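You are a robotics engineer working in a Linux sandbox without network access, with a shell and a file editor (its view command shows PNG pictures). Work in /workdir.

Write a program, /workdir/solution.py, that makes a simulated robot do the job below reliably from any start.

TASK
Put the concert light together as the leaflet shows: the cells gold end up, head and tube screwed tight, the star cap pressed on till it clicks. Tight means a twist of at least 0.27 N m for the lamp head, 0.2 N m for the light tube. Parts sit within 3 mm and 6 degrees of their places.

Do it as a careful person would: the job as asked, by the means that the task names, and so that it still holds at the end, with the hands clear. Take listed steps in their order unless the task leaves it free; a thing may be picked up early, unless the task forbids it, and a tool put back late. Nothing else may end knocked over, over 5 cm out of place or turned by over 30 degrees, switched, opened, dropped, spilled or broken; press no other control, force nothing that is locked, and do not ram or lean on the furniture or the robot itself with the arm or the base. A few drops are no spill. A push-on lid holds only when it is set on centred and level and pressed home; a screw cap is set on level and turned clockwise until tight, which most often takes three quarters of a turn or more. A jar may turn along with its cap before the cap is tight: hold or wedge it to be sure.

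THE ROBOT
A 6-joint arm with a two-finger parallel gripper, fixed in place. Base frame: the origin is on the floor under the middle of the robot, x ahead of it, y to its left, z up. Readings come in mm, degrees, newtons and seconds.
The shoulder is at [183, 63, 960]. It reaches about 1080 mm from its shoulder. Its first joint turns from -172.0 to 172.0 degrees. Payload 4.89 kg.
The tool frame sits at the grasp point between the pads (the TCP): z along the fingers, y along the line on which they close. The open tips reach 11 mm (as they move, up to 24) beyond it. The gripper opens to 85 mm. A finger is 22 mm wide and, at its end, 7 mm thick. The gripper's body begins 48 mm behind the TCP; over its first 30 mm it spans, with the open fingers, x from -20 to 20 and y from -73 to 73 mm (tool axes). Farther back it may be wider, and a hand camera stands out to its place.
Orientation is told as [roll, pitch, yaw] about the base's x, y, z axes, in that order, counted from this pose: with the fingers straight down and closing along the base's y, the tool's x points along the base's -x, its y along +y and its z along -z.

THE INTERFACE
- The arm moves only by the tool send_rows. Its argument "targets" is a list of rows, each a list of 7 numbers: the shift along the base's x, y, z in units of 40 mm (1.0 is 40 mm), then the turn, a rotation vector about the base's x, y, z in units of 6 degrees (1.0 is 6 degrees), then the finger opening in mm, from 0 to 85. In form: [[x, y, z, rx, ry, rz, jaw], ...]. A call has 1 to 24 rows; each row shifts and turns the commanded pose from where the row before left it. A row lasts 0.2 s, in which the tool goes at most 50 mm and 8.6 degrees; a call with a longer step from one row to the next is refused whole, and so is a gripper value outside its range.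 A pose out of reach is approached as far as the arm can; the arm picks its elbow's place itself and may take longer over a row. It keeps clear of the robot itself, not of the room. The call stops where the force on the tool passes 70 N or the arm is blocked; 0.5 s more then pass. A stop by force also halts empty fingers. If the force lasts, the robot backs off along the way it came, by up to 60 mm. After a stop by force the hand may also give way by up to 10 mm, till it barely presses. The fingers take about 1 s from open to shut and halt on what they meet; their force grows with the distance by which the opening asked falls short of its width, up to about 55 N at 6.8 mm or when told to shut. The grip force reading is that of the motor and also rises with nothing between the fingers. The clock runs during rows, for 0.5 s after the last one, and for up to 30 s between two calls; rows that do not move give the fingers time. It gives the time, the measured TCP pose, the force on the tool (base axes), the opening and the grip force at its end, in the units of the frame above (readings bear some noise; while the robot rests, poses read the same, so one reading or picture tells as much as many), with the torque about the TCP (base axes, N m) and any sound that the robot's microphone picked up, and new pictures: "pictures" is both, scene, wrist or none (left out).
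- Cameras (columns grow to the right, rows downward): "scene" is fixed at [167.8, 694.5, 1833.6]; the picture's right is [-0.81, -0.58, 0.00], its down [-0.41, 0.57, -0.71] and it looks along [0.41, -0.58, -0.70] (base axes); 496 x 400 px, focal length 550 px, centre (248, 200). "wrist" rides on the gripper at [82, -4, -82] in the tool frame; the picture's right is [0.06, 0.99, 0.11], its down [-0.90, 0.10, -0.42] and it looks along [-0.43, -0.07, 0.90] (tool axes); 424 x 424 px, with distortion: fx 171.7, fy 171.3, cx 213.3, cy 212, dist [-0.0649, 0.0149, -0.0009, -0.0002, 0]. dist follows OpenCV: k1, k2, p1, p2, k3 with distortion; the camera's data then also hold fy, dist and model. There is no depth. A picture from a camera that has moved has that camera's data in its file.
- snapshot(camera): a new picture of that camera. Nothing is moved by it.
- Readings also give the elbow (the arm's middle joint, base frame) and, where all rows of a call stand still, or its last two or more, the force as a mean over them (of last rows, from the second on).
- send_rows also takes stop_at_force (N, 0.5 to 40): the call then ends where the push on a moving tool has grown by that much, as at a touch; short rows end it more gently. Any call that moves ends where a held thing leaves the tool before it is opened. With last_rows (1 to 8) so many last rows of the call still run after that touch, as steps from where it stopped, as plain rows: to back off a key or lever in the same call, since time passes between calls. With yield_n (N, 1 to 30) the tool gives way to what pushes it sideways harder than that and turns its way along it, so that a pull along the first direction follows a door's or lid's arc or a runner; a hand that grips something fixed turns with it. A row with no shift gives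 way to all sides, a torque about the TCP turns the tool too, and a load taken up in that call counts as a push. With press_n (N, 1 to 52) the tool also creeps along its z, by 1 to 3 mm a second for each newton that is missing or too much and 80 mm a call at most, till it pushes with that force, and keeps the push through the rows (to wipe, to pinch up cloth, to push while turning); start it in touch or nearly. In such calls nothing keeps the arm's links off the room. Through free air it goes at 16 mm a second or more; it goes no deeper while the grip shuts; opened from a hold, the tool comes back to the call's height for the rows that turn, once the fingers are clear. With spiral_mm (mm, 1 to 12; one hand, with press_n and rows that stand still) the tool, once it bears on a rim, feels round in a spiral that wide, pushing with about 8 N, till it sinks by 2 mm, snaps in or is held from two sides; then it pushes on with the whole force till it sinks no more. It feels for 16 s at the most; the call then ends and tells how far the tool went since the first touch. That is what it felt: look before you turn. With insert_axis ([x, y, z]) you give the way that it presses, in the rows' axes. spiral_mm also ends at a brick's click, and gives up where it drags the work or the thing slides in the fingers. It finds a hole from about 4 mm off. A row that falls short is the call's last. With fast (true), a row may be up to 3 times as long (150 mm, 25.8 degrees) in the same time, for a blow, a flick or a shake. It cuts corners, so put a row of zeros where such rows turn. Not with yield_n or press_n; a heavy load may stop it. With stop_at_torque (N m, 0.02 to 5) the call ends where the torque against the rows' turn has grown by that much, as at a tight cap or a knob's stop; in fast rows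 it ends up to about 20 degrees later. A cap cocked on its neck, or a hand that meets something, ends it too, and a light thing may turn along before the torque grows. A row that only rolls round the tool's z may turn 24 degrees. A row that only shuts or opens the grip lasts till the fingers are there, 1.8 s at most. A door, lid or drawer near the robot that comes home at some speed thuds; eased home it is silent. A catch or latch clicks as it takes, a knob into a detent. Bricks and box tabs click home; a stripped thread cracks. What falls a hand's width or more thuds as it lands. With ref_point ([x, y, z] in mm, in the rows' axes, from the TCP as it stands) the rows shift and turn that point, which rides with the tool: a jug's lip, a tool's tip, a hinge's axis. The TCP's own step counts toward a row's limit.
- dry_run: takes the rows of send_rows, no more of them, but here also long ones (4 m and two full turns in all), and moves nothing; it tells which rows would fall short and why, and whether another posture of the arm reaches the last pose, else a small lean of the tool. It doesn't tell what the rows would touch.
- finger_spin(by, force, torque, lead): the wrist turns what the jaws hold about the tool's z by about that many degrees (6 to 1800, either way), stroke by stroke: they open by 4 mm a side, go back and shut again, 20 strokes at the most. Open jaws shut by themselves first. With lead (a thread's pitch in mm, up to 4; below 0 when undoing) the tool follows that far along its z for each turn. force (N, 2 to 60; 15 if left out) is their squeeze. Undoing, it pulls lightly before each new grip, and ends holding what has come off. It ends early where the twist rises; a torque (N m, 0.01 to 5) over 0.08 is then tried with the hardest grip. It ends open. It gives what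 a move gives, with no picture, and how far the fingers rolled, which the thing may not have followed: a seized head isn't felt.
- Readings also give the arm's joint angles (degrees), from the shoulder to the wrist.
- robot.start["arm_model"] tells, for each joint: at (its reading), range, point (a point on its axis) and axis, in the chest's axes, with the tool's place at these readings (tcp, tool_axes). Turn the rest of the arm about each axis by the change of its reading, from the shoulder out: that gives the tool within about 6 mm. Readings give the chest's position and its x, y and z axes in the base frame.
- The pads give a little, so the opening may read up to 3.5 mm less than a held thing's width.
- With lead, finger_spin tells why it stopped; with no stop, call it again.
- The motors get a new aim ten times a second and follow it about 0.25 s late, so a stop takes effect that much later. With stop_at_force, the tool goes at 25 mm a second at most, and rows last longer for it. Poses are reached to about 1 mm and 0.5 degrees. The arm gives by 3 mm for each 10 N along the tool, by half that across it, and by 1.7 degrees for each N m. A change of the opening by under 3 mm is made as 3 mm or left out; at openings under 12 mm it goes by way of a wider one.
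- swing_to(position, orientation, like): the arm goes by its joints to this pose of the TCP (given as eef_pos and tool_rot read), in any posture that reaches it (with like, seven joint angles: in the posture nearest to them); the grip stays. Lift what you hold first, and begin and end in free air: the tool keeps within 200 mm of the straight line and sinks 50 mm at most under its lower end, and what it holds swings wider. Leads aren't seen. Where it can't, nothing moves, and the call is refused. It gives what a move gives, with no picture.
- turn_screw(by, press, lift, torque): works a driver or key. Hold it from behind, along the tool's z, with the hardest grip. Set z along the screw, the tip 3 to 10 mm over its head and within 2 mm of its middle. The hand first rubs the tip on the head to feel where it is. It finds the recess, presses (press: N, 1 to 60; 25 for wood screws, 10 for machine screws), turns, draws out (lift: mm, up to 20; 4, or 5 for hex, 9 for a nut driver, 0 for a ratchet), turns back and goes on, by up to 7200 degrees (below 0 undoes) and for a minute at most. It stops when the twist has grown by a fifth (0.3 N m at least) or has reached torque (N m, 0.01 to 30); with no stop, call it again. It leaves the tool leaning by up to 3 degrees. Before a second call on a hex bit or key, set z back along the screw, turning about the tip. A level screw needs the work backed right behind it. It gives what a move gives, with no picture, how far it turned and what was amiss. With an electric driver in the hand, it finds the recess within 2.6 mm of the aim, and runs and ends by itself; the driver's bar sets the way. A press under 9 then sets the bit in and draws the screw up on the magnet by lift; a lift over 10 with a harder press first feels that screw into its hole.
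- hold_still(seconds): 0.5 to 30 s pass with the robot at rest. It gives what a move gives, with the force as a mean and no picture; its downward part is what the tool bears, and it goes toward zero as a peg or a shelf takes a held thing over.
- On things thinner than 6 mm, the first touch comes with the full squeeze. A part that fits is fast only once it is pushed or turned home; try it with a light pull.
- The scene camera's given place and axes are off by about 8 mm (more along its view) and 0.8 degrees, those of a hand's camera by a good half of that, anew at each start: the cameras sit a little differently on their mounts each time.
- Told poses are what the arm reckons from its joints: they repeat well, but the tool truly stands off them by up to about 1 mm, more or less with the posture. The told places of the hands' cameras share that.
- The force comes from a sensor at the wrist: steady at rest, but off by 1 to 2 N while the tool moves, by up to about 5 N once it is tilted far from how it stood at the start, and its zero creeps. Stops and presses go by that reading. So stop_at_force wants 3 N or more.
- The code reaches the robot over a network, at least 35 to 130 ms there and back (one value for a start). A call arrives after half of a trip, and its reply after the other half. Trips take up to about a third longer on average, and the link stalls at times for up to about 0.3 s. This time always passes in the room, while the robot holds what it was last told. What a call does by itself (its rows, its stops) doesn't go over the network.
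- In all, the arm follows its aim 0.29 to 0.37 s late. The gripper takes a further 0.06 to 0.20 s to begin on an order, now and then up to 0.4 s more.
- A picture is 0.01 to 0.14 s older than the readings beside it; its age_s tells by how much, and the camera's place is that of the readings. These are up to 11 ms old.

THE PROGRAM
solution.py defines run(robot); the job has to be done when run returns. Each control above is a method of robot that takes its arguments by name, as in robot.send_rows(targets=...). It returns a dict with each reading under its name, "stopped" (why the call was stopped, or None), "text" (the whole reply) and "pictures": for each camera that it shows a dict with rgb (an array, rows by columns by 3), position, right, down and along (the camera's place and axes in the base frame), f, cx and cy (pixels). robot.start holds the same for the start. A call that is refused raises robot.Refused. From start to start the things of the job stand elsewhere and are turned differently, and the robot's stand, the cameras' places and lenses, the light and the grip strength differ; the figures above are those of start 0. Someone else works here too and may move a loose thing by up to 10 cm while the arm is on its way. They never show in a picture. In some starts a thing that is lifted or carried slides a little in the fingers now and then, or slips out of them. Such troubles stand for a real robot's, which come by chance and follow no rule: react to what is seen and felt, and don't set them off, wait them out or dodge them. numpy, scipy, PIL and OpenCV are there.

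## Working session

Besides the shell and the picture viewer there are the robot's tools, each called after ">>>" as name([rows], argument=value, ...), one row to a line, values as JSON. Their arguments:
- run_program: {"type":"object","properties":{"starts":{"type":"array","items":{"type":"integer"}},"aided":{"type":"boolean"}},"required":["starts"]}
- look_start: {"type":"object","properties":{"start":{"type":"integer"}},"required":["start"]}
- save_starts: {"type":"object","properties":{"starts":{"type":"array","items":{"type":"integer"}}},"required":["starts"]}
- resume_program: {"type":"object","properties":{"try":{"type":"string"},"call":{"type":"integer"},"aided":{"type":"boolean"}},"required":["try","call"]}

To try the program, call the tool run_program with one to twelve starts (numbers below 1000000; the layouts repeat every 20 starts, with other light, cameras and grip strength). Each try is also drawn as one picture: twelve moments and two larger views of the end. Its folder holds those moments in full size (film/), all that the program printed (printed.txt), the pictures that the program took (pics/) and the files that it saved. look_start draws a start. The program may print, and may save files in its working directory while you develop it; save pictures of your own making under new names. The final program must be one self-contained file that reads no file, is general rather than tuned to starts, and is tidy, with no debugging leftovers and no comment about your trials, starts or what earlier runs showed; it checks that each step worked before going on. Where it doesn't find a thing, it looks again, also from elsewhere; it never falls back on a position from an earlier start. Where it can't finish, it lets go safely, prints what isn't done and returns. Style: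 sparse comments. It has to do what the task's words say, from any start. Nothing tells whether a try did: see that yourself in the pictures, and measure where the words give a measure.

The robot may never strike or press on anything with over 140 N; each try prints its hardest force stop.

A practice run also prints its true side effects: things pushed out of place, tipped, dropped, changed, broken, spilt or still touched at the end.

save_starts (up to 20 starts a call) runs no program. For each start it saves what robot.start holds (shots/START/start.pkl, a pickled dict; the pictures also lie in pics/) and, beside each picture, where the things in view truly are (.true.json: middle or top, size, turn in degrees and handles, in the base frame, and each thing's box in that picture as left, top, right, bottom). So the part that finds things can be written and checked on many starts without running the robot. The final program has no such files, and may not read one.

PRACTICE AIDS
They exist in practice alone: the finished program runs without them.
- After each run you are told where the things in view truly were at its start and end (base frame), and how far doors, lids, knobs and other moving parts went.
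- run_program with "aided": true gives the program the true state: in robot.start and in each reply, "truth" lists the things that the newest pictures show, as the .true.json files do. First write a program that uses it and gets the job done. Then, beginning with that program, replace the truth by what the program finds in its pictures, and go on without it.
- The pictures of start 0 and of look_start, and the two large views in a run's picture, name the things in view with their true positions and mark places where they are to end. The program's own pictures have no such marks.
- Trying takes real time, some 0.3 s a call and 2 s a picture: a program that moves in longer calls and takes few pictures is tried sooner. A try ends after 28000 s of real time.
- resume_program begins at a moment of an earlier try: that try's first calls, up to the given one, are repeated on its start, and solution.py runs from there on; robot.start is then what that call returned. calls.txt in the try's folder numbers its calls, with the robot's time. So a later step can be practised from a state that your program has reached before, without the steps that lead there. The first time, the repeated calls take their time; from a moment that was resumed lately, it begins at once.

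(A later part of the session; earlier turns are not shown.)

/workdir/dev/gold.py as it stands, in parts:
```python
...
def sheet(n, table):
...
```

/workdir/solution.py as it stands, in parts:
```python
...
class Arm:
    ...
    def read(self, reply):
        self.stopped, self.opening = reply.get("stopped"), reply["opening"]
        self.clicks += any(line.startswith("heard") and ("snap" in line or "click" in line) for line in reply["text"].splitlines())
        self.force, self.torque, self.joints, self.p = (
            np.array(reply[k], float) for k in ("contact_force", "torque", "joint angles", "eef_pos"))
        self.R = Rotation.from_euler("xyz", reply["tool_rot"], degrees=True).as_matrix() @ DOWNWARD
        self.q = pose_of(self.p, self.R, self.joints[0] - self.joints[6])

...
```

```bash
cd /workdir && cp solution.py final_106.py && cp -r src src_106 && cat dev/gold.py && OMP_NUM_THREADS=1 python - <<'E'
exec(open('dev/gold.py').read())
sheet('106', {312:(591,-209,796,851),313:(603,-121,795,846),314:(631,-48,787,842),315:(517,-310,787,840),316:(669,-47,783,839),317:(664,11,797,854),318:(655,-194,782,839),319:(619,-174,796,850),320:(707,-39,786,841),321:(540,-240,786,840),322:(559,-268,784,836),323:(660,-290,784,843)})
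E
```

```text
import sys, json, glob, numpy as np, cv2
def crops(run, grip, head):
    s = (head - grip[2]) / 55
    top = np.array([grip[0], grip[1], grip[2] + 45 * s])
    out = []
    for f in sorted(glob.glob(f'{run}/pics/*_wrist.json')):
        d = json.load(open(f))
        R = np.array([d['right'], d['down'], d['along']]); v = R @ (top - d['position'])
        if v[2] < 50 or np.linalg.norm(v) > 260 or np.hypot(*v[:2]) / v[2] > 0.6: continue
        u = np.array([d['cx'], d['cy']]) + d['f'] * v[:2] / v[2]
        im = cv2.imread(f.replace('.json', '.png')); r = int(d['f'] * 24 / v[2])
        c = cv2.resize(cv2.getRectSubPix(im, (2 * r, 2 * r), tuple(map(float, u))), (200, 200), interpolation=cv2.INTER_CUBIC)
        m = c[50:150, 50:150].astype(float) + 3
        gold = ((m[..., 2] / m[..., 0] > 1.9) & (m[..., 1] / m[..., 0] > 1.5) & (m[..., 2] > 50)).mean()
        out.append((gold, f, c))
    return out
def sheet(n, table):
    tiles = []
    for k, (x, y, z, h) in table.items():
        g, f, c = max(crops(f'runs/{n}_start{k}', (x, y, z), h), key=lambda o: o[0])
        cv2.putText(c, f"{k} #{f.split('/')[-1][:3]}", (3, 15), 0, 0.5, (255, 255, 255), 1)
        tiles.append(c)
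    while len(tiles) % 6: tiles.append(tiles[0] * 0)
    cv2.imwrite('pics/m1.png', np.vstack([np.hstack(tiles[i:i + 6]) for i in range(0, len(tiles), 6)]))
```

View /workdir/pics/m1.png

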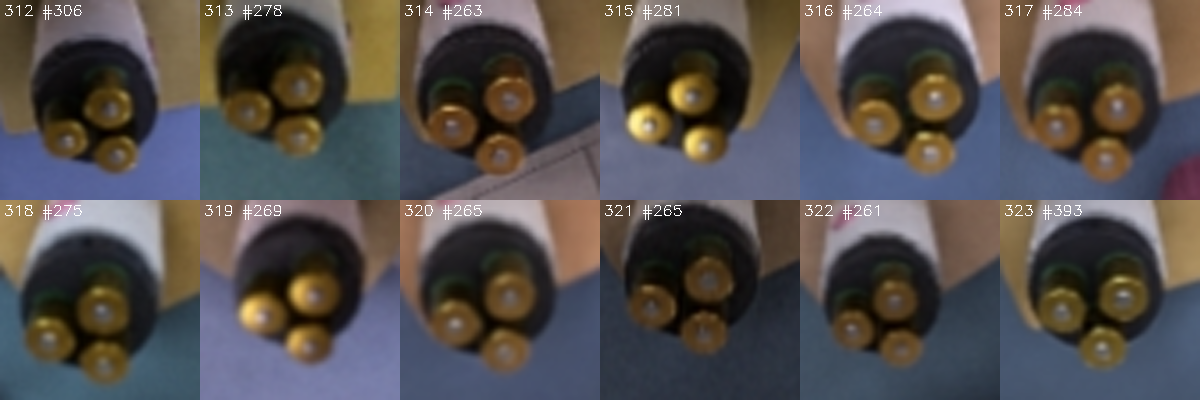

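View /workdir/runs/106_start323/film.png

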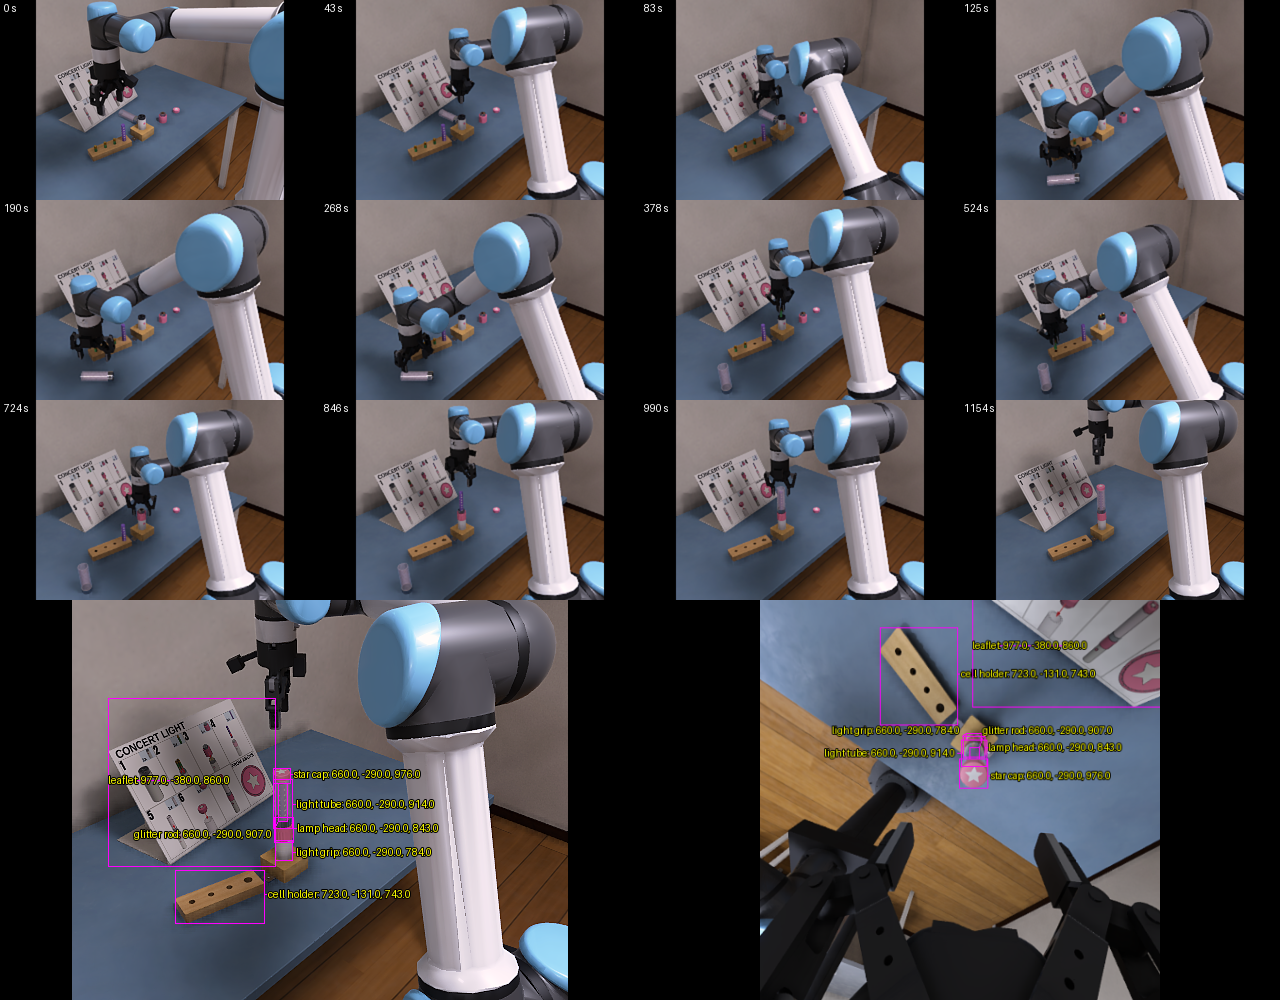

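>>> run_program(starts=[324,325,326,327,328,329,330,331,332,333,334,335])

```text
start 324: the program ran to its end; ended at 1065 s after 643 calls; force stops 0; side effects: none; picture: runs/107_start324/film.png
truly, at the start (base frame, mm): slim cell middle [601.0, 157.0, 768.0], turned -63.0 degrees; slim cell middle [592.0, 116.0, 768.0], turned 158.0 degrees; slim cell middle [584.0, 76.0, 768.0], turned -148.0 degrees; glitter rod middle [575.0, 33.0, 794.0], turned -150.0 degrees; lamp head middle [499.0, -201.0, 764.0], turned -130.0 degrees; light tube middle [372.0, -464.0, 758.0], turned 155.0 degrees; star cap middle [420.0, -197.0, 750.0], turned -168.0 degrees; light grip middle [578.0, -162.0, 791.0], turned -100.0 degrees; leaflet middle [887.0, -157.0, 879.0], turned -109.0 degrees; cell holder middle [588.0, 96.0, 752.0], turned -102.0 degrees
truly, at the end (base frame, mm): glitter rod middle [578.0, -162.0, 910.0], turned 29.0 degrees; lamp head middle [578.0, -162.0, 848.0], turned 149.0 degrees; light tube middle [578.0, -162.0, 917.0], turned -102.0 degrees; star cap middle [578.0, -162.0, 976.0], turned -157.0 degrees; light grip middle [578.0, -162.0, 791.0], turned -100.0 degrees; leaflet middle [887.0, -157.0, 879.0], turned -109.0 degrees; cell holder middle [588.0, 96.0, 752.0], turned -102.0 degrees
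Setback: the cap has moved.
The concert light is put together.

start 325: the program ran to its end; ended at 988 s after 588 calls; force stops 0; side effects: none; picture: runs/107_start325/film.png
truly, at the start (base frame, mm): slim cell middle [592.0, 61.0, 761.0], turned 116.0 degrees; slim cell middle [611.0, 25.0, 761.0], turned -117.0 degrees; slim cell middle [630.0, -11.0, 761.0], turned -1.0 degrees; glitter rod middle [651.0, -48.0, 787.0], turned 10.0 degrees; lamp head middle [842.0, -44.0, 757.0], turned 9.0 degrees; light tube middle [695.0, -272.0, 751.0], turned 116.0 degrees; star cap middle [878.0, -304.0, 744.0], turned 40.0 degrees
truly, at the end (base frame, mm): glitter rod middle [733.0, -138.0, 900.0], turned -32.0 degrees; lamp head middle [733.0, -138.0, 840.0], turned 137.0 degrees; light tube middle [733.0, -138.0, 907.0], turned -82.0 degrees; star cap middle [733.0, -138.0, 965.0], turned 46.0 degrees; light grip middle [733.0, -138.0, 784.0], turned -177.0 degrees; cell holder middle [621.0, 7.0, 746.0], turned -62.0 degrees; leaflet middle [1054.0, -70.0, 857.0], turned -83.0 degrees
The concert light is put together.

start 326: the program ran to its end; ended at 1204 s after 756 calls; force stops 0; side effects: none; picture: runs/107_start326/film.png
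truly, at the start (base frame, mm): slim cell middle [566.0, -13.0, 761.0], turned -122.0 degrees; slim cell middle [544.0, -46.0, 761.0], turned 80.0 degrees; slim cell middle [523.0, -78.0, 761.0], turned 67.0 degrees; glitter rod middle [500.0, -113.0, 786.0], turned 98.0 degrees; lamp head middle [820.0, -414.0, 757.0], turned 82.0 degrees; light tube middle [582.0, -547.0, 752.0], turned -43.0 degrees; star cap middle [526.0, -254.0, 744.0], turned -48.0 degrees; light grip middle [632.0, -193.0, 784.0], turned -93.0 degrees; cell holder middle [533.0, -62.0, 746.0], turned -124.0 degrees
truly, at the end (base frame, mm): glitter rod middle [632.0, -193.0, 896.0], turned 38.0 degrees; lamp head middle [632.0, -193.0, 838.0], turned 82.0 degrees; light tube middle [632.0, -193.0, 903.0], turned 42.0 degrees; star cap middle [632.0, -193.0, 961.0], turned -36.0 degrees; light grip middle [632.0, -193.0, 784.0], turned 106.0 degrees; cell holder middle [533.0, -62.0, 746.0], turned -124.0 degrees; leaflet middle [937.0, -129.0, 858.0], turned -107.0 degrees
Setback: the tube has moved.
The concert light is put together.

start 327: the program ran to its end; ended at 976 s after 599 calls; force stops 0; side effects: none; picture: runs/107_start327/film.png
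truly, at the start (base frame, mm): slim cell middle [384.0, -135.0, 772.0], turned -57.0 degrees; slim cell middle [386.0, -175.0, 772.0], turned -143.0 degrees; slim cell middle [388.0, -214.0, 772.0], turned -84.0 degrees; glitter rod middle [390.0, -256.0, 797.0], turned 81.0 degrees; lamp head middle [409.0, -594.0, 768.0], turned 16.0 degrees; light tube middle [539.0, -328.0, 763.0], turned 179.0 degrees; star cap middle [288.0, -584.0, 755.0], turned -83.0 degrees; light grip middle [450.0, -352.0, 795.0], turned -104.0 degrees; cell holder middle [387.0, -195.0, 757.0], turned -87.0 degrees; leaflet middle [670.0, -450.0, 888.0], turned -105.0 degrees
truly, at the end (base frame, mm): glitter rod middle [450.0, -352.0, 908.0], turned -121.0 degrees; lamp head middle [450.0, -352.0, 849.0], turned 61.0 degrees; light tube middle [450.0, -352.0, 914.0], turned -119.0 degrees; star cap middle [450.0, -352.0, 971.0], turned -58.0 degrees; light grip middle [450.0, -352.0, 795.0], turned -121.0 degrees; leaflet middle [670.0, -450.0, 888.0], turned -105.0 degrees; cell holder middle [387.0, -195.0, 757.0], turned -87.0 degrees
Setback: the cell 1 could not be lifted (stopped in row 5: the held thing left the tool; the commanded pose is now the measured one).
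The concert light is put together.

start 328: the program ran to its end; ended at 952 s after 587 calls; force stops 0; side effects: none; picture: runs/107_start328/film.png
truly, at the start (base frame, mm): slim cell middle [515.0, 37.0, 765.0], turned -77.0 degrees; slim cell middle [546.0, 12.0, 765.0], turned 159.0 degrees; slim cell middle [576.0, -13.0, 765.0], turned -50.0 degrees; glitter rod middle [608.0, -39.0, 790.0], turned -71.0 degrees; lamp head middle [720.0, -170.0, 761.0], turned -162.0 degrees; light tube middle [690.0, -388.0, 755.0], turned -82.0 degrees; star cap middle [521.0, -202.0, 748.0], turned -28.0 degrees; cell holder middle [561.0, -1.0, 750.0], turned -39.0 degrees; light grip middle [614.0, -212.0, 788.0], turned -86.0 degrees
truly, at the end (base frame, mm): glitter rod middle [613.0, -212.0, 900.0], turned 5.0 degrees; lamp head middle [614.0, -212.0, 842.0], turned 176.0 degrees; light tube middle [613.0, -212.0, 907.0], turned -45.0 degrees; star cap middle [613.0, -212.0, 964.0], turned -52.0 degrees; light grip middle [614.0, -212.0, 788.0], turned 112.0 degrees; leaflet middle [911.0, -146.0, 865.0], turned -105.0 degrees; cell holder middle [561.0, -1.0, 750.0], turned -39.0 degrees
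The concert light is put together.

start 329: the program ran to its end; ended at 1027 s after 637 calls; force stops 0; side effects: none; picture: runs/107_start329/film.png
truly, at the start (base frame, mm): slim cell middle [523.0, 275.0, 763.0], turned -119.0 degrees; slim cell middle [530.0, 237.0, 763.0], turned 85.0 degrees; slim cell middle [538.0, 199.0, 763.0], turned -157.0 degrees; glitter rod middle [546.0, 159.0, 787.0], turned -107.0 degrees; lamp head middle [590.0, -209.0, 759.0], turned 108.0 degrees; light tube middle [540.0, -100.0, 754.0], turned 180.0 degrees; star cap middle [666.0, -322.0, 746.0], turned 165.0 degrees; cell holder middle [534.0, 218.0, 748.0], turned -79.0 degrees; light grip middle [618.0, -15.0, 785.0], turned -86.0 degrees; leaflet middle [767.0, 140.0, 870.0], turned -85.0 degrees
truly, at the end (base frame, mm): glitter rod middle [618.0, -14.0, 896.0], turned 180.0 degrees; lamp head middle [618.0, -15.0, 838.0], turned -12.0 degrees; light tube middle [618.0, -15.0, 902.0], turned 7.0 degrees; star cap middle [618.0, -15.0, 957.0], turned -171.0 degrees; light grip middle [618.0, -15.0, 785.0], turned 169.0 degrees; leaflet middle [767.0, 140.0, 870.0], turned -85.0 degrees; cell holder middle [534.0, 218.0, 748.0], turned -79.0 degrees
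The concert light is put together.

start 330: the program ran to its end; ended at 1054 s after 687 calls; force stops 0; side effects: none; picture: runs/107_start330/film.png
truly, at the start (base frame, mm): slim cell middle [431.0, 162.0, 763.0], turned -169.0 degrees; slim cell middle [421.0, 125.0, 763.0], turned 164.0 degrees; slim cell middle [411.0, 89.0, 763.0], turned 150.0 degrees; glitter rod middle [401.0, 51.0, 787.0], turned 142.0 degrees; lamp head middle [532.0, 46.0, 759.0], turned -101.0 degrees; light tube middle [523.0, -292.0, 753.0], turned -180.0 degrees; star cap middle [443.0, -101.0, 746.0], turned 43.0 degrees; leaflet middle [725.0, 3.0, 879.0], turned -93.0 degrees; light grip middle [549.0, -57.0, 784.0], turned -86.0 degrees; cell holder middle [416.0, 107.0, 748.0], turned -105.0 degrees
truly, at the end (base frame, mm): glitter rod middle [549.0, -56.0, 892.0], turned -13.0 degrees; lamp head middle [549.0, -56.0, 836.0], turned 129.0 degrees; light tube middle [549.0, -56.0, 898.0], turned -174.0 degrees; star cap middle [549.0, -56.0, 952.0], turned 55.0 degrees; light grip middle [549.0, -56.0, 784.0], turned -81.0 degrees; leaflet middle [725.0, 3.0, 879.0], turned -93.0 degrees; cell holder middle [416.0, 107.0, 748.0], turned -105.0 degrees
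The concert light is put together.

start 331: the program ran to its end; ended at 1127 s after 731 calls; force stops 0; side effects: none; picture: runs/107_start331/film.png
truly, at the start (base frame, mm): slim cell middle [708.0, 113.0, 764.0], turned -34.0 degrees; slim cell middle [708.0, 74.0, 764.0], turned 96.0 degrees; slim cell middle [708.0, 35.0, 764.0], turned 117.0 degrees; glitter rod middle [708.0, -5.0, 788.0], turned 77.0 degrees; lamp head middle [615.0, -473.0, 760.0], turned 58.0 degrees; light tube middle [600.0, -257.0, 754.0], turned -161.0 degrees; star cap middle [796.0, -149.0, 747.0], turned -152.0 degrees
truly, at the end (base frame, mm): glitter rod middle [693.0, -124.0, 896.0], turned 28.0 degrees; lamp head middle [693.0, -124.0, 839.0], turned 114.0 degrees; light tube middle [693.0, -124.0, 903.0], turned -52.0 degrees; star cap middle [693.0, -124.0, 958.0], turned -123.0 degrees; light grip middle [693.0, -124.0, 786.0], turned 58.0 degrees; leaflet middle [949.0, -49.0, 865.0], turned -88.0 degrees; cell holder middle [708.0, 55.0, 749.0], turned -90.0 degrees
The concert light is put together.

start 332: the program ran to its end; ended at 940 s after 592 calls; force stops 0; side effects: none; picture: runs/107_start332/film.png
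truly, at the start (base frame, mm): slim cell middle [456.0, -14.0, 773.0], turned 72.0 degrees; slim cell middle [460.0, -54.0, 773.0], turned 126.0 degrees; slim cell middle [464.0, -93.0, 773.0], turned 56.0 degrees; glitter rod middle [469.0, -135.0, 798.0], turned -21.0 degrees; lamp head middle [561.0, -347.0, 769.0], turned -147.0 degrees; light tube middle [604.0, -430.0, 763.0], turned -157.0 degrees; star cap middle [488.0, -516.0, 756.0], turned 3.0 degrees; cell holder middle [462.0, -74.0, 758.0], turned -84.0 degrees; light grip middle [591.0, -209.0, 796.0], turned -90.0 degrees; leaflet middle [757.0, -179.0, 871.0], turned -89.0 degrees
truly, at the end (base frame, mm): glitter rod middle [592.0, -208.0, 910.0], turned -154.0 degrees; lamp head middle [592.0, -209.0, 851.0], turned -40.0 degrees; light tube middle [592.0, -209.0, 917.0], turned -115.0 degrees; star cap middle [592.0, -209.0, 974.0], turned 30.0 degrees; light grip middle [592.0, -209.0, 796.0], turned 24.0 degrees; leaflet middle [757.0, -179.0, 871.0], turned -89.0 degrees; cell holder middle [462.0, -74.0, 758.0], turned -84.0 degrees
The concert light is put together.

start 333: the program ran to its end; ended at 1072 s after 670 calls; force stops 0; side effects: none; picture: runs/107_start333/film.png
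truly, at the start (base frame, mm): slim cell middle [511.0, 141.0, 774.0], turned 126.0 degrees; slim cell middle [519.0, 105.0, 774.0], turned 94.0 degrees; slim cell middle [528.0, 69.0, 774.0], turned 14.0 degrees; glitter rod middle [537.0, 31.0, 797.0], turned 8.0 degrees; lamp head middle [525.0, -164.0, 770.0], turned -89.0 degrees; light tube middle [608.0, -282.0, 764.0], turned -111.0 degrees; star cap middle [646.0, -410.0, 757.0], turned 145.0 degrees; light grip middle [603.0, -121.0, 795.0], turned -89.0 degrees
truly, at the end (base frame, mm): glitter rod middle [603.0, -122.0, 901.0], turned -33.0 degrees; lamp head middle [603.0, -121.0, 846.0], turned 37.0 degrees; light tube middle [603.0, -121.0, 908.0], turned 163.0 degrees; star cap middle [603.0, -121.0, 961.0], turned 178.0 degrees; light grip middle [603.0, -121.0, 795.0], turned -33.0 degrees; leaflet middle [792.0, 48.0, 892.0], turned -87.0 degrees; cell holder middle [524.0, 87.0, 759.0], turned -77.0 degrees
Setback: the arm was stopped on its way (stopped in row 7: the held thing left the tool; the commanded pose is now the measured one).
The concert light is put together.

start 334: the program ran to its end; ended at 896 s after 568 calls; force stops 0; side effects: none; picture: runs/107_start334/film.png
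truly, at the start (base frame, mm): slim cell middle [594.0, 123.0, 763.0], turned -158.0 degrees; slim cell middle [584.0, 84.0, 763.0], turned 25.0 degrees; slim cell middle [575.0, 44.0, 763.0], turned -166.0 degrees; glitter rod middle [565.0, 3.0, 789.0], turned -123.0 degrees; lamp head middle [634.0, -183.0, 759.0], turned -23.0 degrees; light tube middle [527.0, -177.0, 753.0], turned -66.0 degrees; star cap middle [674.0, -302.0, 746.0], turned -13.0 degrees; cell holder middle [580.0, 64.0, 748.0], turned -103.0 degrees; leaflet middle [788.0, 77.0, 869.0], turned -84.0 degrees; light grip middle [630.0, -48.0, 787.0], turned -87.0 degrees
truly, at the end (base frame, mm): glitter rod middle [631.0, -48.0, 903.0], turned -88.0 degrees; lamp head middle [631.0, -48.0, 842.0], turned -165.0 degrees; light tube middle [631.0, -48.0, 909.0], turned -57.0 degrees; star cap middle [631.0, -48.0, 968.0], turned 6.0 degrees; light grip middle [631.0, -48.0, 787.0], turned -66.0 degrees; leaflet middle [788.0, 77.0, 869.0], turned -84.0 degrees; cell holder middle [580.0, 64.0, 748.0], turned -103.0 degrees
The concert light is put together.

start 335: the program ran to its end; ended at 1303 s after 820 calls; force stops 0; side effects: none; picture: runs/107_start335/film.png
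truly, at the start (base frame, mm): slim cell middle [572.0, -1.0, 765.0], turned -176.0 degrees; slim cell middle [589.0, -36.0, 765.0], turned -24.0 degrees; slim cell middle [606.0, -70.0, 765.0], turned 67.0 degrees; glitter rod middle [624.0, -107.0, 789.0], turned 31.0 degrees; lamp head middle [359.0, -657.0, 761.0], turned -42.0 degrees; light tube middle [514.0, -447.0, 756.0], turned 1.0 degrees; star cap middle [410.0, -546.0, 748.0], turned 175.0 degrees; light grip middle [517.0, -309.0, 787.0], turned -99.0 degrees; cell holder middle [598.0, -53.0, 750.0], turned -64.0 degrees; leaflet middle [815.0, -315.0, 883.0], turned -112.0 degrees
truly, at the end (base frame, mm): glitter rod middle [517.0, -309.0, 897.0], turned -139.0 degrees; lamp head middle [517.0, -309.0, 840.0], turned -142.0 degrees; light tube middle [517.0, -309.0, 904.0], turned 146.0 degrees; star cap middle [517.0, -309.0, 959.0], turned -164.0 degrees; light grip middle [517.0, -309.0, 787.0], turned -80.0 degrees; leaflet middle [815.0, -315.0, 883.0], turned -112.0 degrees; cell holder middle [598.0, -53.0, 750.0], turned -64.0 degrees
Setback: the arm was stopped on its way (stopped in row 10: the held thing left the tool; the commanded pose is now the measured one).
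Setback: the cell 3 could not be lifted (stopped in row 5: the held thing left the tool; the commanded pose is now the measured one).
The concert light is put together.
```

```bash
cd /workdir && OMP_NUM_THREADS=1 python - <<'E'
exec(open('dev/gold.py').read())
sheet('107', {324:(578,-162,791,848),325:(733,-138,784,840),326:(632,-193,784,838),327:(450,-352,795,849),328:(614,-212,788,842),329:(618,-15,785,838),330:(549,-56,784,836),331:(693,-124,786,839),332:(592,-209,796,851),333:(603,-121,795,846),334:(631,-48,787,842),335:(517,-309,787,840)})
E
ls runs/107_start335; head -c 1500 runs/107_start335/calls.txt; tail -n 5 runs/107_start335/calls.txt
```

```text
calls.txt
film
film.png
pics
printed.txt
solution.py
1 2.4 s send_rows
2 3.3 s send_rows
3 3.5 s snapshot
4 6.1 s send_rows
5 7.1 s send_rows
6 7.2 s snapshot
7 9.8 s send_rows
8 10.8 s send_rows
9 10.9 s snapshot
10 13.3 s send_rows
11 14.3 s send_rows
12 14.4 s snapshot
13 16.8 s send_rows
14 17.8 s send_rows
15 17.9 s snapshot
16 20.4 s send_rows
17 21.4 s send_rows
18 21.5 s snapshot
19 26.7 s send_rows
20 31.6 s send_rows
21 35.8 s send_rows
22 38.4 s send_rows
23 42.4 s send_rows
24 45.7 s send_rows
25 48.4 s send_rows
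26 50.4 s send_rows
27 54.1 s send_rows
28 55.1 s send_rows
29 55.2 s snapshot
30 59.5 s send_rows
31 60.5 s send_rows
32 60.6 s snapshot
33 64.8 s send_rows
34 65.8 s send_rows
35 65.9 s snapshot
36 74.4 s send_rows
37 75.6 s send_rows
38 76.5 s send_rows
39 76.7 s snapshot
40 77.9 s send_rows
41 81.9 s send_rows
42 83.1 s send_rows
43 84.0 s send_rows
44 84.2 s snapshot
45 85.4 s send_rows
46 89.6 s send_rows
47 90.8 s send_rows
48 91.8 s send_rows
49 91.8 s snapshot
50 96.0 s send_rows
51 100.4 s send_rows
52 101.6 s send_rows
53 102.6 s send_rows
54 102.7 s snapshot
55 105.6 s send_rows
56 106.6 s send_rows
57 106.7 s snapshot
58 109.0 s send_rows
59 110.8 s send_rows
60 112.2 s send_rows
61 116.2 s send_rows
62 117.4 s send_rows
63 118.5 s hold_still
64 121.4 s send_rows
65 123.0 s send_rows
66 124.8 s send_rows
67 130.1 s send_rows
68 131.1 s send_rows
69 131.2 s snapshot
70 135.4 s send_rows
71 136.4 s send_rows
72 136.5 s snapshot
73 140.7 s send_rows
74 141.7 s send_rows
75 141.8 s snapshot
76 144.816 1296.1 s snapshot
817 1300.1 s send_rows
818 1301.1 s send_rows
819 1301.2 s snapshot
820 1303.4 s send_rows
```

View /workdir/pics/m1.png

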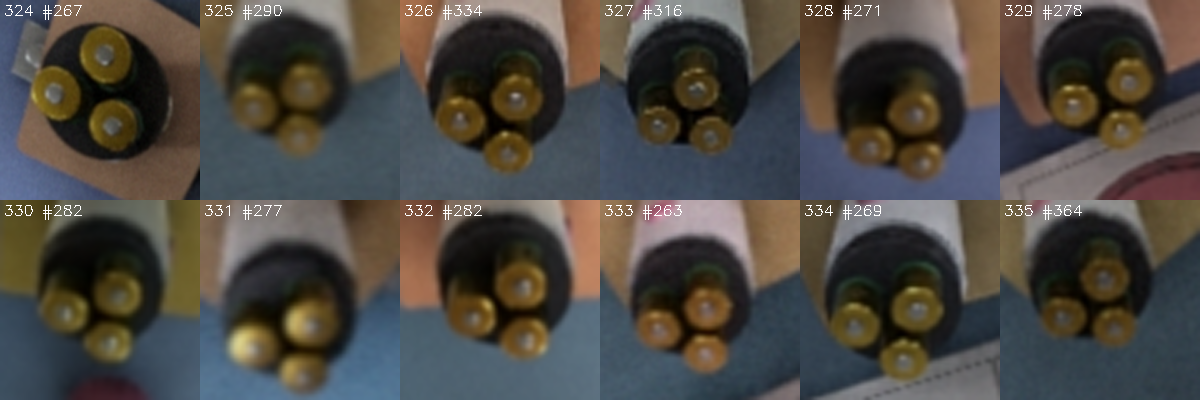

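```bash
cd /workdir && cat build.sh && ls dev src && cat dev/x_slip3.py && cat dev/x_slip2.py && grep -n "log(" src/*.py | cut -c1-170 && awk 'length > 120 {print FILENAME": "FNR}' src/*.py | wc -l
```

```text
#!/bin/bash
# build.sh dev|final
cd /workdir
if [ "$1" = final ]; then cat src/[a-g]_*.py | grep -v '^ *log(' > solution.py; else cat src/[a-g]_*.py $2 dev/hooks.py > solution.py; fi
python -m py_compile solution.py && wc solution.py
dev:
b1.py
ba0.py
base.py
cal1.py
cal2.py
col.pkl
col1.py
crop.py
dims.py
e1.py
e10.py
e11.py
e12.py
e2.py
e3.py
e4.py
e5.py
e6.py
e7.py
e8.py
e9.py
ed.py
fing.pkl
fing0.py
fing1.py
fing2.py
fing3.py
fing4.py
fing5.py
gold.py
headtest.py
hooks.py
ih1.py
layouts.py
lib.py
lib2.py
lint.py
mont.py
mounts.pkl
mounts2.pkl
moved.py
old_view_ba.py
s1.py
s2.py
s3.py
sc.py
sc1.py
sl.py
stub.py
summ.py
sur1.py
sur2.py
t1.py
t2.py
t3.py
t4.py
t5.py
t6.py
turns.py
tw.py
tw1.py
undo.py
v1.py
v2.py
v3.py
v4.py
vis0.py
x.py
x_lib.py
x_prep.py
x_slip.py
x_slip2.py
x_slip3.py
x_t1.py
x_t2.py
x_undo.py
z1.py
z2.py
z3.py
z4.py

src:
a_head.py
b_arm.py
c_room.py
d_part.py
e_view.py
f_sight.py
g_job.py


_S = {'left': None, 'rng': None, 'done': set()}
_pick, _send, _recheck, _lower = Hand.pick, Arm.send, Hand.recheck, Arm.lower


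def pick(self, name, q, jaw):
    if _S['rng'] is None:
        _S['rng'] = np.random.default_rng(int(self.arm.robot.start['pictures']['wrist']['f'] * 100))
    _S['left'], _S['hand'], _S['name'] = None, self, name
    if name not in _S['done'] and _S['rng'].random() < 0.5:
        _S['left'] = int(_S['rng'].integers(5, 24))
    _pick(self, name, q, jaw)


def send(self, steps, **options):
    if _S['left'] is None or not _S['hand'].held or options:
        return _send(self, steps, **options)
    if len(steps) < _S['left']:
        _S['left'] -= len(steps)
        return _send(self, steps, **options)
    k, _S['left'] = _S['left'], None
    _S['done'].add(_S['name'])
    rows = [[float(v) for v in (*np.divide(s[:3], 40), *np.divide(s[3:], 6), self.jaw + 14 * (i >= k - 2))] for i, s in enumerate(steps[:k])]
    self.read(self.robot.send_rows(targets=rows))
    _send(self, [np.zeros(6)])
    log('SLIP', _S['name'], self.p)
    self.stopped = 'forced'
    return self.stopped


def recheck(self):
    _S['left'] = None
    _recheck(self)


def lower(self, *a, **k):
    _S['left'] = None
    return _lower(self, *a, **k)


Hand.pick, Arm.send, Hand.recheck, Arm.lower = pick, send, recheck, lower
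print = lambda *a, _p=print, **k: _p(*a, **k) if k or 'forced' not in str(a) else None


def true_of(job, kind):
    T = job.arm.robot._r.snapshot(camera='scene').get('truth') or []
    _Spy.n += 1
    return [(t['centre'], t['tilt']) for t in T if t['name'] == _NAMES[kind]]


def forced_slip(job, name, rng):
    arm, room, hand = job.arm, job.room, job.hand
    hand.pick(name, *hand.ready(name))
    tower = room.parts['grip'].top
    foot = hand.held.carried(arm.R, arm.p).foot
    way = (tower - foot) * (1 - UP)
    share = rng.uniform(3, 45) / norm(way)
    spot = foot + way * share
    spot[2] = foot[2] + rng.uniform(0, 30)
    q = hand.standing(spot, arm.q[5])
    q = shifted(q, UP * room.lowest([q], arm.opening, 12, hand.held.hull))
    room.travel(shifted(q, -unit(way) * min(40, share * norm(way))), load=hand.held.hull)
    step = list(unit(way) * min(20, share * norm(way) / 2) / 40) + [0, 0, 0]
    wide = 2 * hand.held.radius + 12
    arm.read(arm.robot.send_rows(targets=[step + [wide], step + [wide], [0, 0, 0, 0, 0, 0, wide]]))
    arm.jaw = wide

    log('SLIP', name, spot, 'from', foot)


def run(robot):
    job = Job(robot)
    rng = np.random.default_rng(int(abs(robot.start['eef_pos'][0] * 10 + robot.start['pictures']['wrist']['f'] * 100)))
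    job.attempt(job.prepare, "tube")
    for name in NAMES_TO_DROP:
        try:
            forced_slip(job, name, rng)
        except Setback as e:
            log('SETBACK before slip', e)
        def recover(name, again):
            if not again:
                raise Setback('forced')
            job.hand.ready(name)
        ok = job.attempt(recover, name)
        log('RESULT', name, ok, true_of(job, name.split()[0]))
NAMES_TO_DROP = ['cell 1', 'cell 2', 'cell 3', 'rod']
print = lambda *a, _p=print, **k: _p(*a, **k) if k else None
src/e_view.py:71:        red, green, blue = np.moveaxis(np.log((self.smooth + 2) / self.grey), -1, 0)
src/e_view.py:72:        tone = np.stack([red - blue, green - (red + blue) / 2, np.log(self.smooth.mean(2) + 2)], -1)
src/e_view.py:93:    slope = cv2.GaussianBlur(np.hypot(*np.gradient(np.log(view.smooth.mean(2) + 20))), (0, 0), 1.0)
src/f_sight.py:65:        log('touch', point, height)
src/f_sight.py:152:        log('   spot', names, [(round(s, 2), p.middle.round(1), p.axis.round(2)) for s, p in sorted(found, key=lambda f: -f[0])[:len(names) + 1]])
src/f_sight.py:206:            log('grip', err(self, grip))
src/f_sight.py:207:        log('bearings', self.mount, 'scale', round(self.scale, 3), 'table', round(self.room.table, 1))
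src/f_sight.py:224:                    log('found', name, err(self, parts[name]))
src/f_sight.py:233:            log('   hidden')
src/f_sight.py:236:        log('   still', (now.middle - part.middle) @ view.R, round(support, 2), likeness(part, [view]))
src/f_sight.py:247:        log('   in hand', held.kind, now.foot - part.foot, round(max(f[0] for f in fits), 2), err(self, part))
src/f_sight.py:264:            log('   inspect', name, now.top - part.top, 'spin', round(now.spin - part.spin), round(support, 2), round(colour, 2), err(self, now))
src/g_job.py:87:                    log('rearrange', name, q, jaw, pitch, place)
src/g_job.py:110:        log('   gripped', name, arm.opening, 'of', round(2 * part.radius, 1), held.foot, held.axis)
src/g_job.py:132:        log('   set down', arm.p[2] - q[2], arm.force - zero, arm.stopped)
src/g_job.py:171:            log('   sunk', self.held.kind, round(sunk, 1), 'of', round(depth, 1), 'off', offset[:2])
src/g_job.py:183:                log('     felt', force, contact)
src/g_job.py:239:        log('   stroke', self.part.kind, 300, round(sunk, 1), 'tw', round(twist, 2), rel(arm, self.part.kind))
src/g_job.py:250:        log('   wedge', self.part.kind, self.press)
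src/g_job.py:260:            log('     twist', 5, round(twist, 2), 'lean', round(norm(arm.q[3:5]), 1), rel(arm, self.part.kind), round(moment, 2), round(arm.p[2] - home[2
src/g_job.py:306:        log('   touch at', round(arm.p[2] - q[2], 1))
src/g_job.py:316:        log('   pressed to', round(height, 1), arm.force)
src/g_job.py:326:        log('   placed', name, rel(self.arm, name) if name in TWISTS else '')
src/g_job.py:378:                log('DONE', step.__name__, name)
src/g_job.py:381:                log('SETBACK', trouble)
23
```

```bash
cd /workdir && cat dev/hooks.py 2>/dev/null | head -70; grep -n -i "slip\|Setback" runs/105_start244/printed.txt | head -8 | cut -c1-220; tail -n 12 runs/105_start244/printed.txt | cut -c1-250
```

```text
# ---- development hooks ----
import pickle as _pk, sys as _sys, time as _time, traceback as _tb
np.set_printoptions(precision=2, suppress=True, linewidth=200)
_LOG = open('log.txt', 'w'); _CALLS = open('moves.txt', 'w')
def log(*a):
    print(f'[{_Spy.n}]', *a, file=_LOG, flush=True)
_NAMES = {'cell': 'slim cell', 'rod': 'glitter rod', 'head': 'lamp head', 'tube': 'light tube', 'cap': 'star cap', 'grip': 'light grip'}
def err(sight, part):
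    T = [t for t in _Spy.truth or [] if t['name'] == _NAMES[part.kind]]
    if not T: return ''
    t = min(T, key=lambda t: norm(t['centre'] - part.middle))
    return 'err %s tilt %d' % ((part.middle - t['centre']).round(1), t['tilt'])
def rel(arm, kind):
    if not _Spy.truth: return ''
    names = {'head': ('lamp head', 'light grip'), 'tube': ('light tube', 'lamp head')}[kind]
    T = {t['name']: t for t in arm.robot._r.snapshot(camera='wrist').get('truth') or []}
    _Spy.n += 1
    if not all(n in T for n in names): return 'rel ?'
    return 'rel %d low %d' % (wrap(T[names[0]]['yaw'] - T[names[1]]['yaw']), T[names[1]]['yaw'])
_MODEL = {'at': [-2.1, 2.77, 0.0, 91.45, 94.26, 90.01, -2.01], 'range': [[-170.0, 170.0], [-95.0, 112.0], [0.0, 0.0], [2.0, 164.0], [-66.0, 273.0], [-170.0, 170.0], [-175.0, 175.0]], 'point': [[60.0, 0.0, 0.0], [65.1, 137.9, 0.0], [65.1, 137.9, 0.0], [80.8, 6.2, 424.5], [471.4, -8.1, 395.7], [476.1, 118.8, 395.7], [576.1, 115.1, 295.7]], 'axis': [[0.0, 0.0, 1.0], [0.0367, 0.9993, 0.0], [0.0, 0.0, 0.0], [0.0367, 0.9993, 0.0], [-0.0367, -0.9993, 0.0], [-0.9993, 0.0367, -0.0008], [0.0008, -0.0002, -1.0]], 'slides': [False, False, False, False, False, False, False], 'tcp': [576.2, 115.1, 153.7], 'tool_axes': [[-1.0, 0.0016, -0.0008], [0.0016, 1.0, -0.0002], [0.0008, -0.0002, -1.0]]}
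class _Spy:
    n = 0; truth = None
    def __init__(s, r):
        s._r = r; s.start = dict(r.start); s.start.setdefault('arm_model', _MODEL); s.Refused = r.Refused; s.last = r.start; s.k = 0
    def __getattr__(s, name):
        f = getattr(s._r, name)
        def call(**kw):
            r = f(**kw); _Spy.n += 1
            st = [fr.name for fr in _tb.extract_stack() if fr.filename == _tb.extract_stack()[-1].filename or True]
            st = [n for n in st[st.index('run') + 2:-1] if n not in ('send', 'look', 'attempt', 'look_from', '<lambda>', '<listcomp>')]
            if 'eef_pos' in r:
                s.last = r
                extra = [l[:90] for l in r['text'].split('\n') if l.split(':')[0] not in ('time', 'eef_pos', 'tool_rot', 'contact_force', 'torque', 'opening', 'grasp_force', 'joint angles', 'elbow', 'chest position', 'chest axes', 'mean force', "joints allow a turn about the tool's z of")]
                print(_Spy.n, '.'.join(st), r['time'], r['eef_pos'], r['tool_rot'], 'F', r['contact_force'], 'T', r['torque'], 'o', r['opening'], extra or '', file=_CALLS, flush=True)
                for l in extra:
                    if l.startswith('heard'): log('   ', l)
            if 'wrist' in (r.get('pictures') or {}):
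                _pk.dump(dict(pic=r['pictures']['wrist'], p=np.array(s.last['eef_pos']), R=Rotation.from_euler('xyz', s.last['tool_rot'], degrees=True).as_matrix() @ DOWNWARD,
                              truth=r.get('truth'), opening=s.last['opening'], stack=st, call=_Spy.n), open(f"{s.k:03d}_{'.'.join(st[:3])}.pkl", 'wb'))
                s.k += 1
                _Spy.truth = r.get('truth')
            return r
        return call
_run = run
def run(robot):
    t = _time.process_time()
    try:
        _run(_Spy(robot))
    finally:
        log('cpu', round(_time.process_time() - t))
1:Setback: the arm was stopped on its way (stopped in row 12: the held thing left the tool; the commanded pose is now the measured one).
2:Setback: there is no room to grasp the cell 3.
3:Setback: there is no room to grasp the cell 3.
4:Setback: there is no room to grasp the cell 3.
5:Setback: there is no room to grasp the cell 3.
6:Setback: there is no room to grasp the cell 3.
7:Setback: there is no room to grasp the cell 3.
8:Setback: there is no room to grasp the cell 3.
Setback: the arm was stopped on its way (stopped in row 12: the held thing left the tool; the commanded pose is now the measured one).
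Setback: there is no room to grasp the cell 3.
Setback: there is no room to grasp the cell 3.
Setback: there is no room to grasp the cell 3.
Setback: there is no room to grasp the cell 3.
Setback: there is no room to grasp the cell 3.
Setback: there is no room to grasp the cell 3.
Setback: there is no room to grasp the cell 3.
Not done: cell 3, head, rod, tube, cap
```

```bash
cd /workdir && for r in runs/104_* runs/105_*; do if ! grep -q "put together" $r/printed.txt; then echo == $r; grep -E "SLIP|SETBACK" $r/log.txt | cut -c1-130 | awk '{k=$0; sub(/^\[[0-9]+\] /,"",k); if (k!=p) print; p=k}' | tail -n 4; fi; done; grep -A8 "row 12" runs/105_start244/log.txt | cut -c1-260 | head -14
```

```text
== runs/104_start244
[212] SLIP cell 1 [ 585.4 -164.2  911.8]
[212] SETBACK the arm was stopped on its way (forced)
[258] SETBACK the cell 1 could not be lifted (stopped in row 5: the held thing left the tool; the commanded pose is now the measur
[422] SETBACK there is no room to grasp the cell 1
== runs/104_start252
[267] SETBACK the arm was stopped on its way (forced)
[652] SLIP rod [ 591.5 -208.1 1007.7]
[652] SETBACK the arm was stopped on its way (forced)
[780] SETBACK the rod was not found
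== runs/104_start257
[207] SETBACK the cell 1 has moved
[295] SLIP cell 2 [660.4  16.3 926.9]
[295] SETBACK the arm was stopped on its way (forced)
[465] SETBACK there is no room to grasp the cell 2
== runs/105_start241
[63] SETBACK the arm was stopped on its way (forced)
[162] SLIP cell 1 [ 547.2 -241.4  904.3]
[162] SETBACK the arm was stopped on its way (forced)
[191] SETBACK there is no room to grasp the cell 1
== runs/105_start242
[500] SETBACK there is no room to grasp the head
[728] SLIP rod [ 559.  -266.8  979.2]
[728] SETBACK the arm was stopped on its way (forced)
[766] SETBACK there is no room to grasp the rod
== runs/105_start244
[254] SETBACK the arm was stopped on its way (stopped in row 12: the held thing left the tool; the commanded pose is now the measu
[374] SLIP cell 3 [ 587.1 -165.1  924. ]
[374] SETBACK the arm was stopped on its way (forced)
[403] SETBACK there is no room to grasp the cell 3
== runs/105_start245
[268] SETBACK the arm was stopped on its way (forced)
[361] SETBACK the head was not found
[565] SETBACK found no free way for the arm
[666] SETBACK the head was not found
== runs/105_start251
[1466] SETBACK the arm was stopped on its way (forced)
[1558] SETBACK the cap was not found
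[1661] SETBACK found no free way for the arm
[1764] SETBACK the cap was not found
[62]    set down -0.6534599980192297 [0.1 0.1 0.4] stopped in row 12: the force on the tool changed by as much as was asked; the commanded pose now lies on the row's line, as far along as the tool got
[73]    spot ['tube'] [(np.float64(1.1), array([ 421. , -511.5,  797.1]), array([0., 0., 1.])), (np.float64(0.33), array([ 432.2, -542.3,  758.7]), array([-0.34,  0.94,  0.  ]))]
[73] found tube err [-0.  -0.5  0.1] tilt 0
[82]    inspect grip [-0.71  0.5  -0.85] spin 110 0.59 0.81 err [ 0.2 -0.   0.1] tilt 0
[82] DONE prepare tube
[92]    spot ['cell 1'] [(np.float64(1.24), array([601.4, 156.4, 767.6]), array([0., 0., 1.])), (np.float64(0.51), array([600.3, 157.8, 769.2]), array([ 0.35, -0.94,  0.  ]))]
[92] found cell 1 err [ 0.4  0.4 -0.4] tilt 0
[96]    still [ 0.88 -0.11 -0.  ] 0.53 [0.66]
[100]    still [ 0.6  -0.19 -0.  ] 0.54 [0.64]
--
[254] SETBACK the arm was stopped on its way (stopped in row 12: the held thing left the tool; the commanded pose is now the measured one)
[265]    inspect cell 2 [2.02 1.35 1.67] spin 0 0.29 0.02 err [ -0.6 -12.1   1.9] tilt 0
[265]    inspect grip [-0.09  0.04 -0.94] spin 2 0.55 0.72 err [ 0.5 -0.8 -0. ] tilt 0
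[279]    spot ['cell 2'] [(np.float64(1.4), array([636.1, -41. , 746.5]), array([ 0.95, -0.31,  0.  ])), (np.float64(0.91), array([636.2, -41.1, 746.5]), array([-0.95,  0.32,  0.  ]))]
```

```bash
cd /workdir && cat dev/e1.py; cat dev/e11.py | head -50; awk 'length > 120 && !/^ *log\(/ {print FILENAME": "FNR": "$0}' src/*.py
```

```text
# evaluate spot() on all surveys / circles of a run against truth
exec(open('/workdir/dev/lib2.py').read())
import re
from multiprocessing import Pool
def setup(r):
    F=files(r); V=[load(f) for f in F[:6]]
    J=fake_job(); S=J.sight; L=open(r+'/log.txt').read()
    S.scale,J.room.table=map(float,re.findall(r'scale ([0-9.]+) table ([0-9.]+)',L)[-1])
    S.mount,S.grey=calibrate(V)
    for v in V: v.grey=S.grey; v.remount(S.mount)
    S.chart_table(V); S.spot(['grip'],V,S.bare); S.tower=['grip']; S.chart_wood(V,S.bare)
    return J,V
def groups(r,kind):
    F=files(r); out=[]; cur=[]
    for f in F:
        st=pickle.load(open(f,'rb'))['stack']
        k='survey' if st[-1]=='survey' else 'find' if st[-2:]==['find','circle'] else None
        if k==kind:
            cur.append(f)
            if len(cur)==(6 if kind=='survey' else 3): out.append(cur); cur=[]
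        else: cur=[]
    return out
exec(open('dev/e1.py').read())
for run, hi in (('104_start244',316),('104_start257',600)):
    r = 'runs/' + run
    J, V = setup(r); S, H, room, arm = J.sight, J.hand, J.room, J.arm
    g = [g for g in groups(r, 'find') if pickle.load(open(g[-1], 'rb'))['call'] <= hi][-1]
    W = [load(f,S.mount,S.grey) for f in g]
    S.spot_missing(("head", "cap", "rod"), V, S.bare)
    S.spot(['cell 1'], W, S.near(W[0].p, 40)); name='cell 1'; part=room.parts[name]
    print(run, part.middle, part.axis)
    for q,pitch,cost in H.side_grasps(part):
        if cost<30 and abs(cost-round(cost,1))<1e-6 and cost in (0,1,8.3):
            po=arm.posture(q)
            print('  ',q.round(),pitch,cost,[round(room.clearance(shifted(q,UP*z),30,[name]),1) for z in (0,30,60)], po and round(po[1]))
            print('      place', H.free_place(name, part.moved(-q[:3]).carried(axes(q).T, 0), pitch))
src/b_arm.py: 14:         self.clicks += any(line.startswith("heard") and ("snap" in line or "click" in line) for line in reply["text"].splitlines())
src/c_room.py: 25:         return np.concatenate([*self.fixtures.values(), *(p.hull for name, p in self.parts.items() if name not in ignore)])
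src/d_part.py: 25:         return [(a, b, s[1] * self.scale, "clear" if clear else s[2]) for a, b, s in zip(ends, ends[1:], SECTIONS[self.kind])]
src/e_view.py: 76:         odds = np.array([(1 + (((tone - middles[k]) / TONES[k][1]) ** 2).sum(2) / 8) ** -5.5 for k in TONES], np.float32)
src/e_view.py: 103:         mount = mount + snap([view], lines, lambda *_: np.ones(len(points), bool), np.diag([3, 3, 3, 0.5, 0.5, 0.5]), reach)[0]
src/e_view.py: 123:                 slopes.append([((lines(view, x @ freedom + row / 20)[0] - pixels) * normals).sum(1)[seen] * 20 for row in freedom])
src/f_sight.py: 72:         room.table = max(arm.chest[2] - np.arange(100, 350, 8), key=lambda z: sharpness(views, PLAN[::4, ::4] + UP * z).sum())
src/f_sight.py: 86:         top = cv2.fillConvexPoly(np.zeros(blue.shape, np.uint8), cv2.convexHull(cv2.findNonZero(largest(blue) * np.uint8(1))), 1)
src/f_sight.py: 105:         """The ways in which a part may rest: lists of parts with their middles over the origin, and where they may be."""
src/f_sight.py: 116:             yield [replace(part, foot=middle - axis * part.length / 2, axis=axis) for axis in heading(np.arange(0.0, 360, 12))], where
src/f_sight.py: 137:                     yield from [part] + [replace(part, foot=part.top, axis=-part.axis)] * int(part.lying and kind != "rod")
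src/f_sight.py: 151:             found.append((score + 0.08 * (part.upright and part.kind != "tube"), part.moved(-UP * rise * (abs(rise) < 4))))
src/f_sight.py: 205:                 self.scale = (self.touch(grip.top, 16) - self.room.table) / (HOLDERS["grip"][0] + grip.length / grip.scale)
src/f_sight.py: 211:         """Measures a loose part from close by. If it isn't where it was, looks round about, then over the whole table."""
src/f_sight.py: 262:             now, support = max((fit(replace(part, spin=part.spin + spin), views, freedom, 5, others) for spin in spins), key=lambda f: f[1])
src/f_sight.py: 266:             seen[name] = now.moved(-UP * rise * (abs(rise) < 6)) if support > 0.3 and (colour > 0.3 or name == "tube") else None
src/g_job.py: 35:             for pitch, side, roll, share in product((45, 35, 55, -38, 15), (1, -1), (0, 10, -10, 22, -22), (0, 0.5, 0.85)):
src/g_job.py: 66:         costs = norm(spots - here * (1 - UP), axis=1) / 5 - np.minimum(gaps, 130) + np.maximum(abs(norm(spots, axis=1) - 600), 110)
src/g_job.py: 154:             20, room.clearance(self.standing(mouth - UP * depth, y), 2 * self.held.radius + 16, tower)) - abs(y - square) / 30)
src/g_job.py: 246:         """Leans the tower, harder as long as it turns along, and twists the part step by step. Tells the twist reached."""
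```

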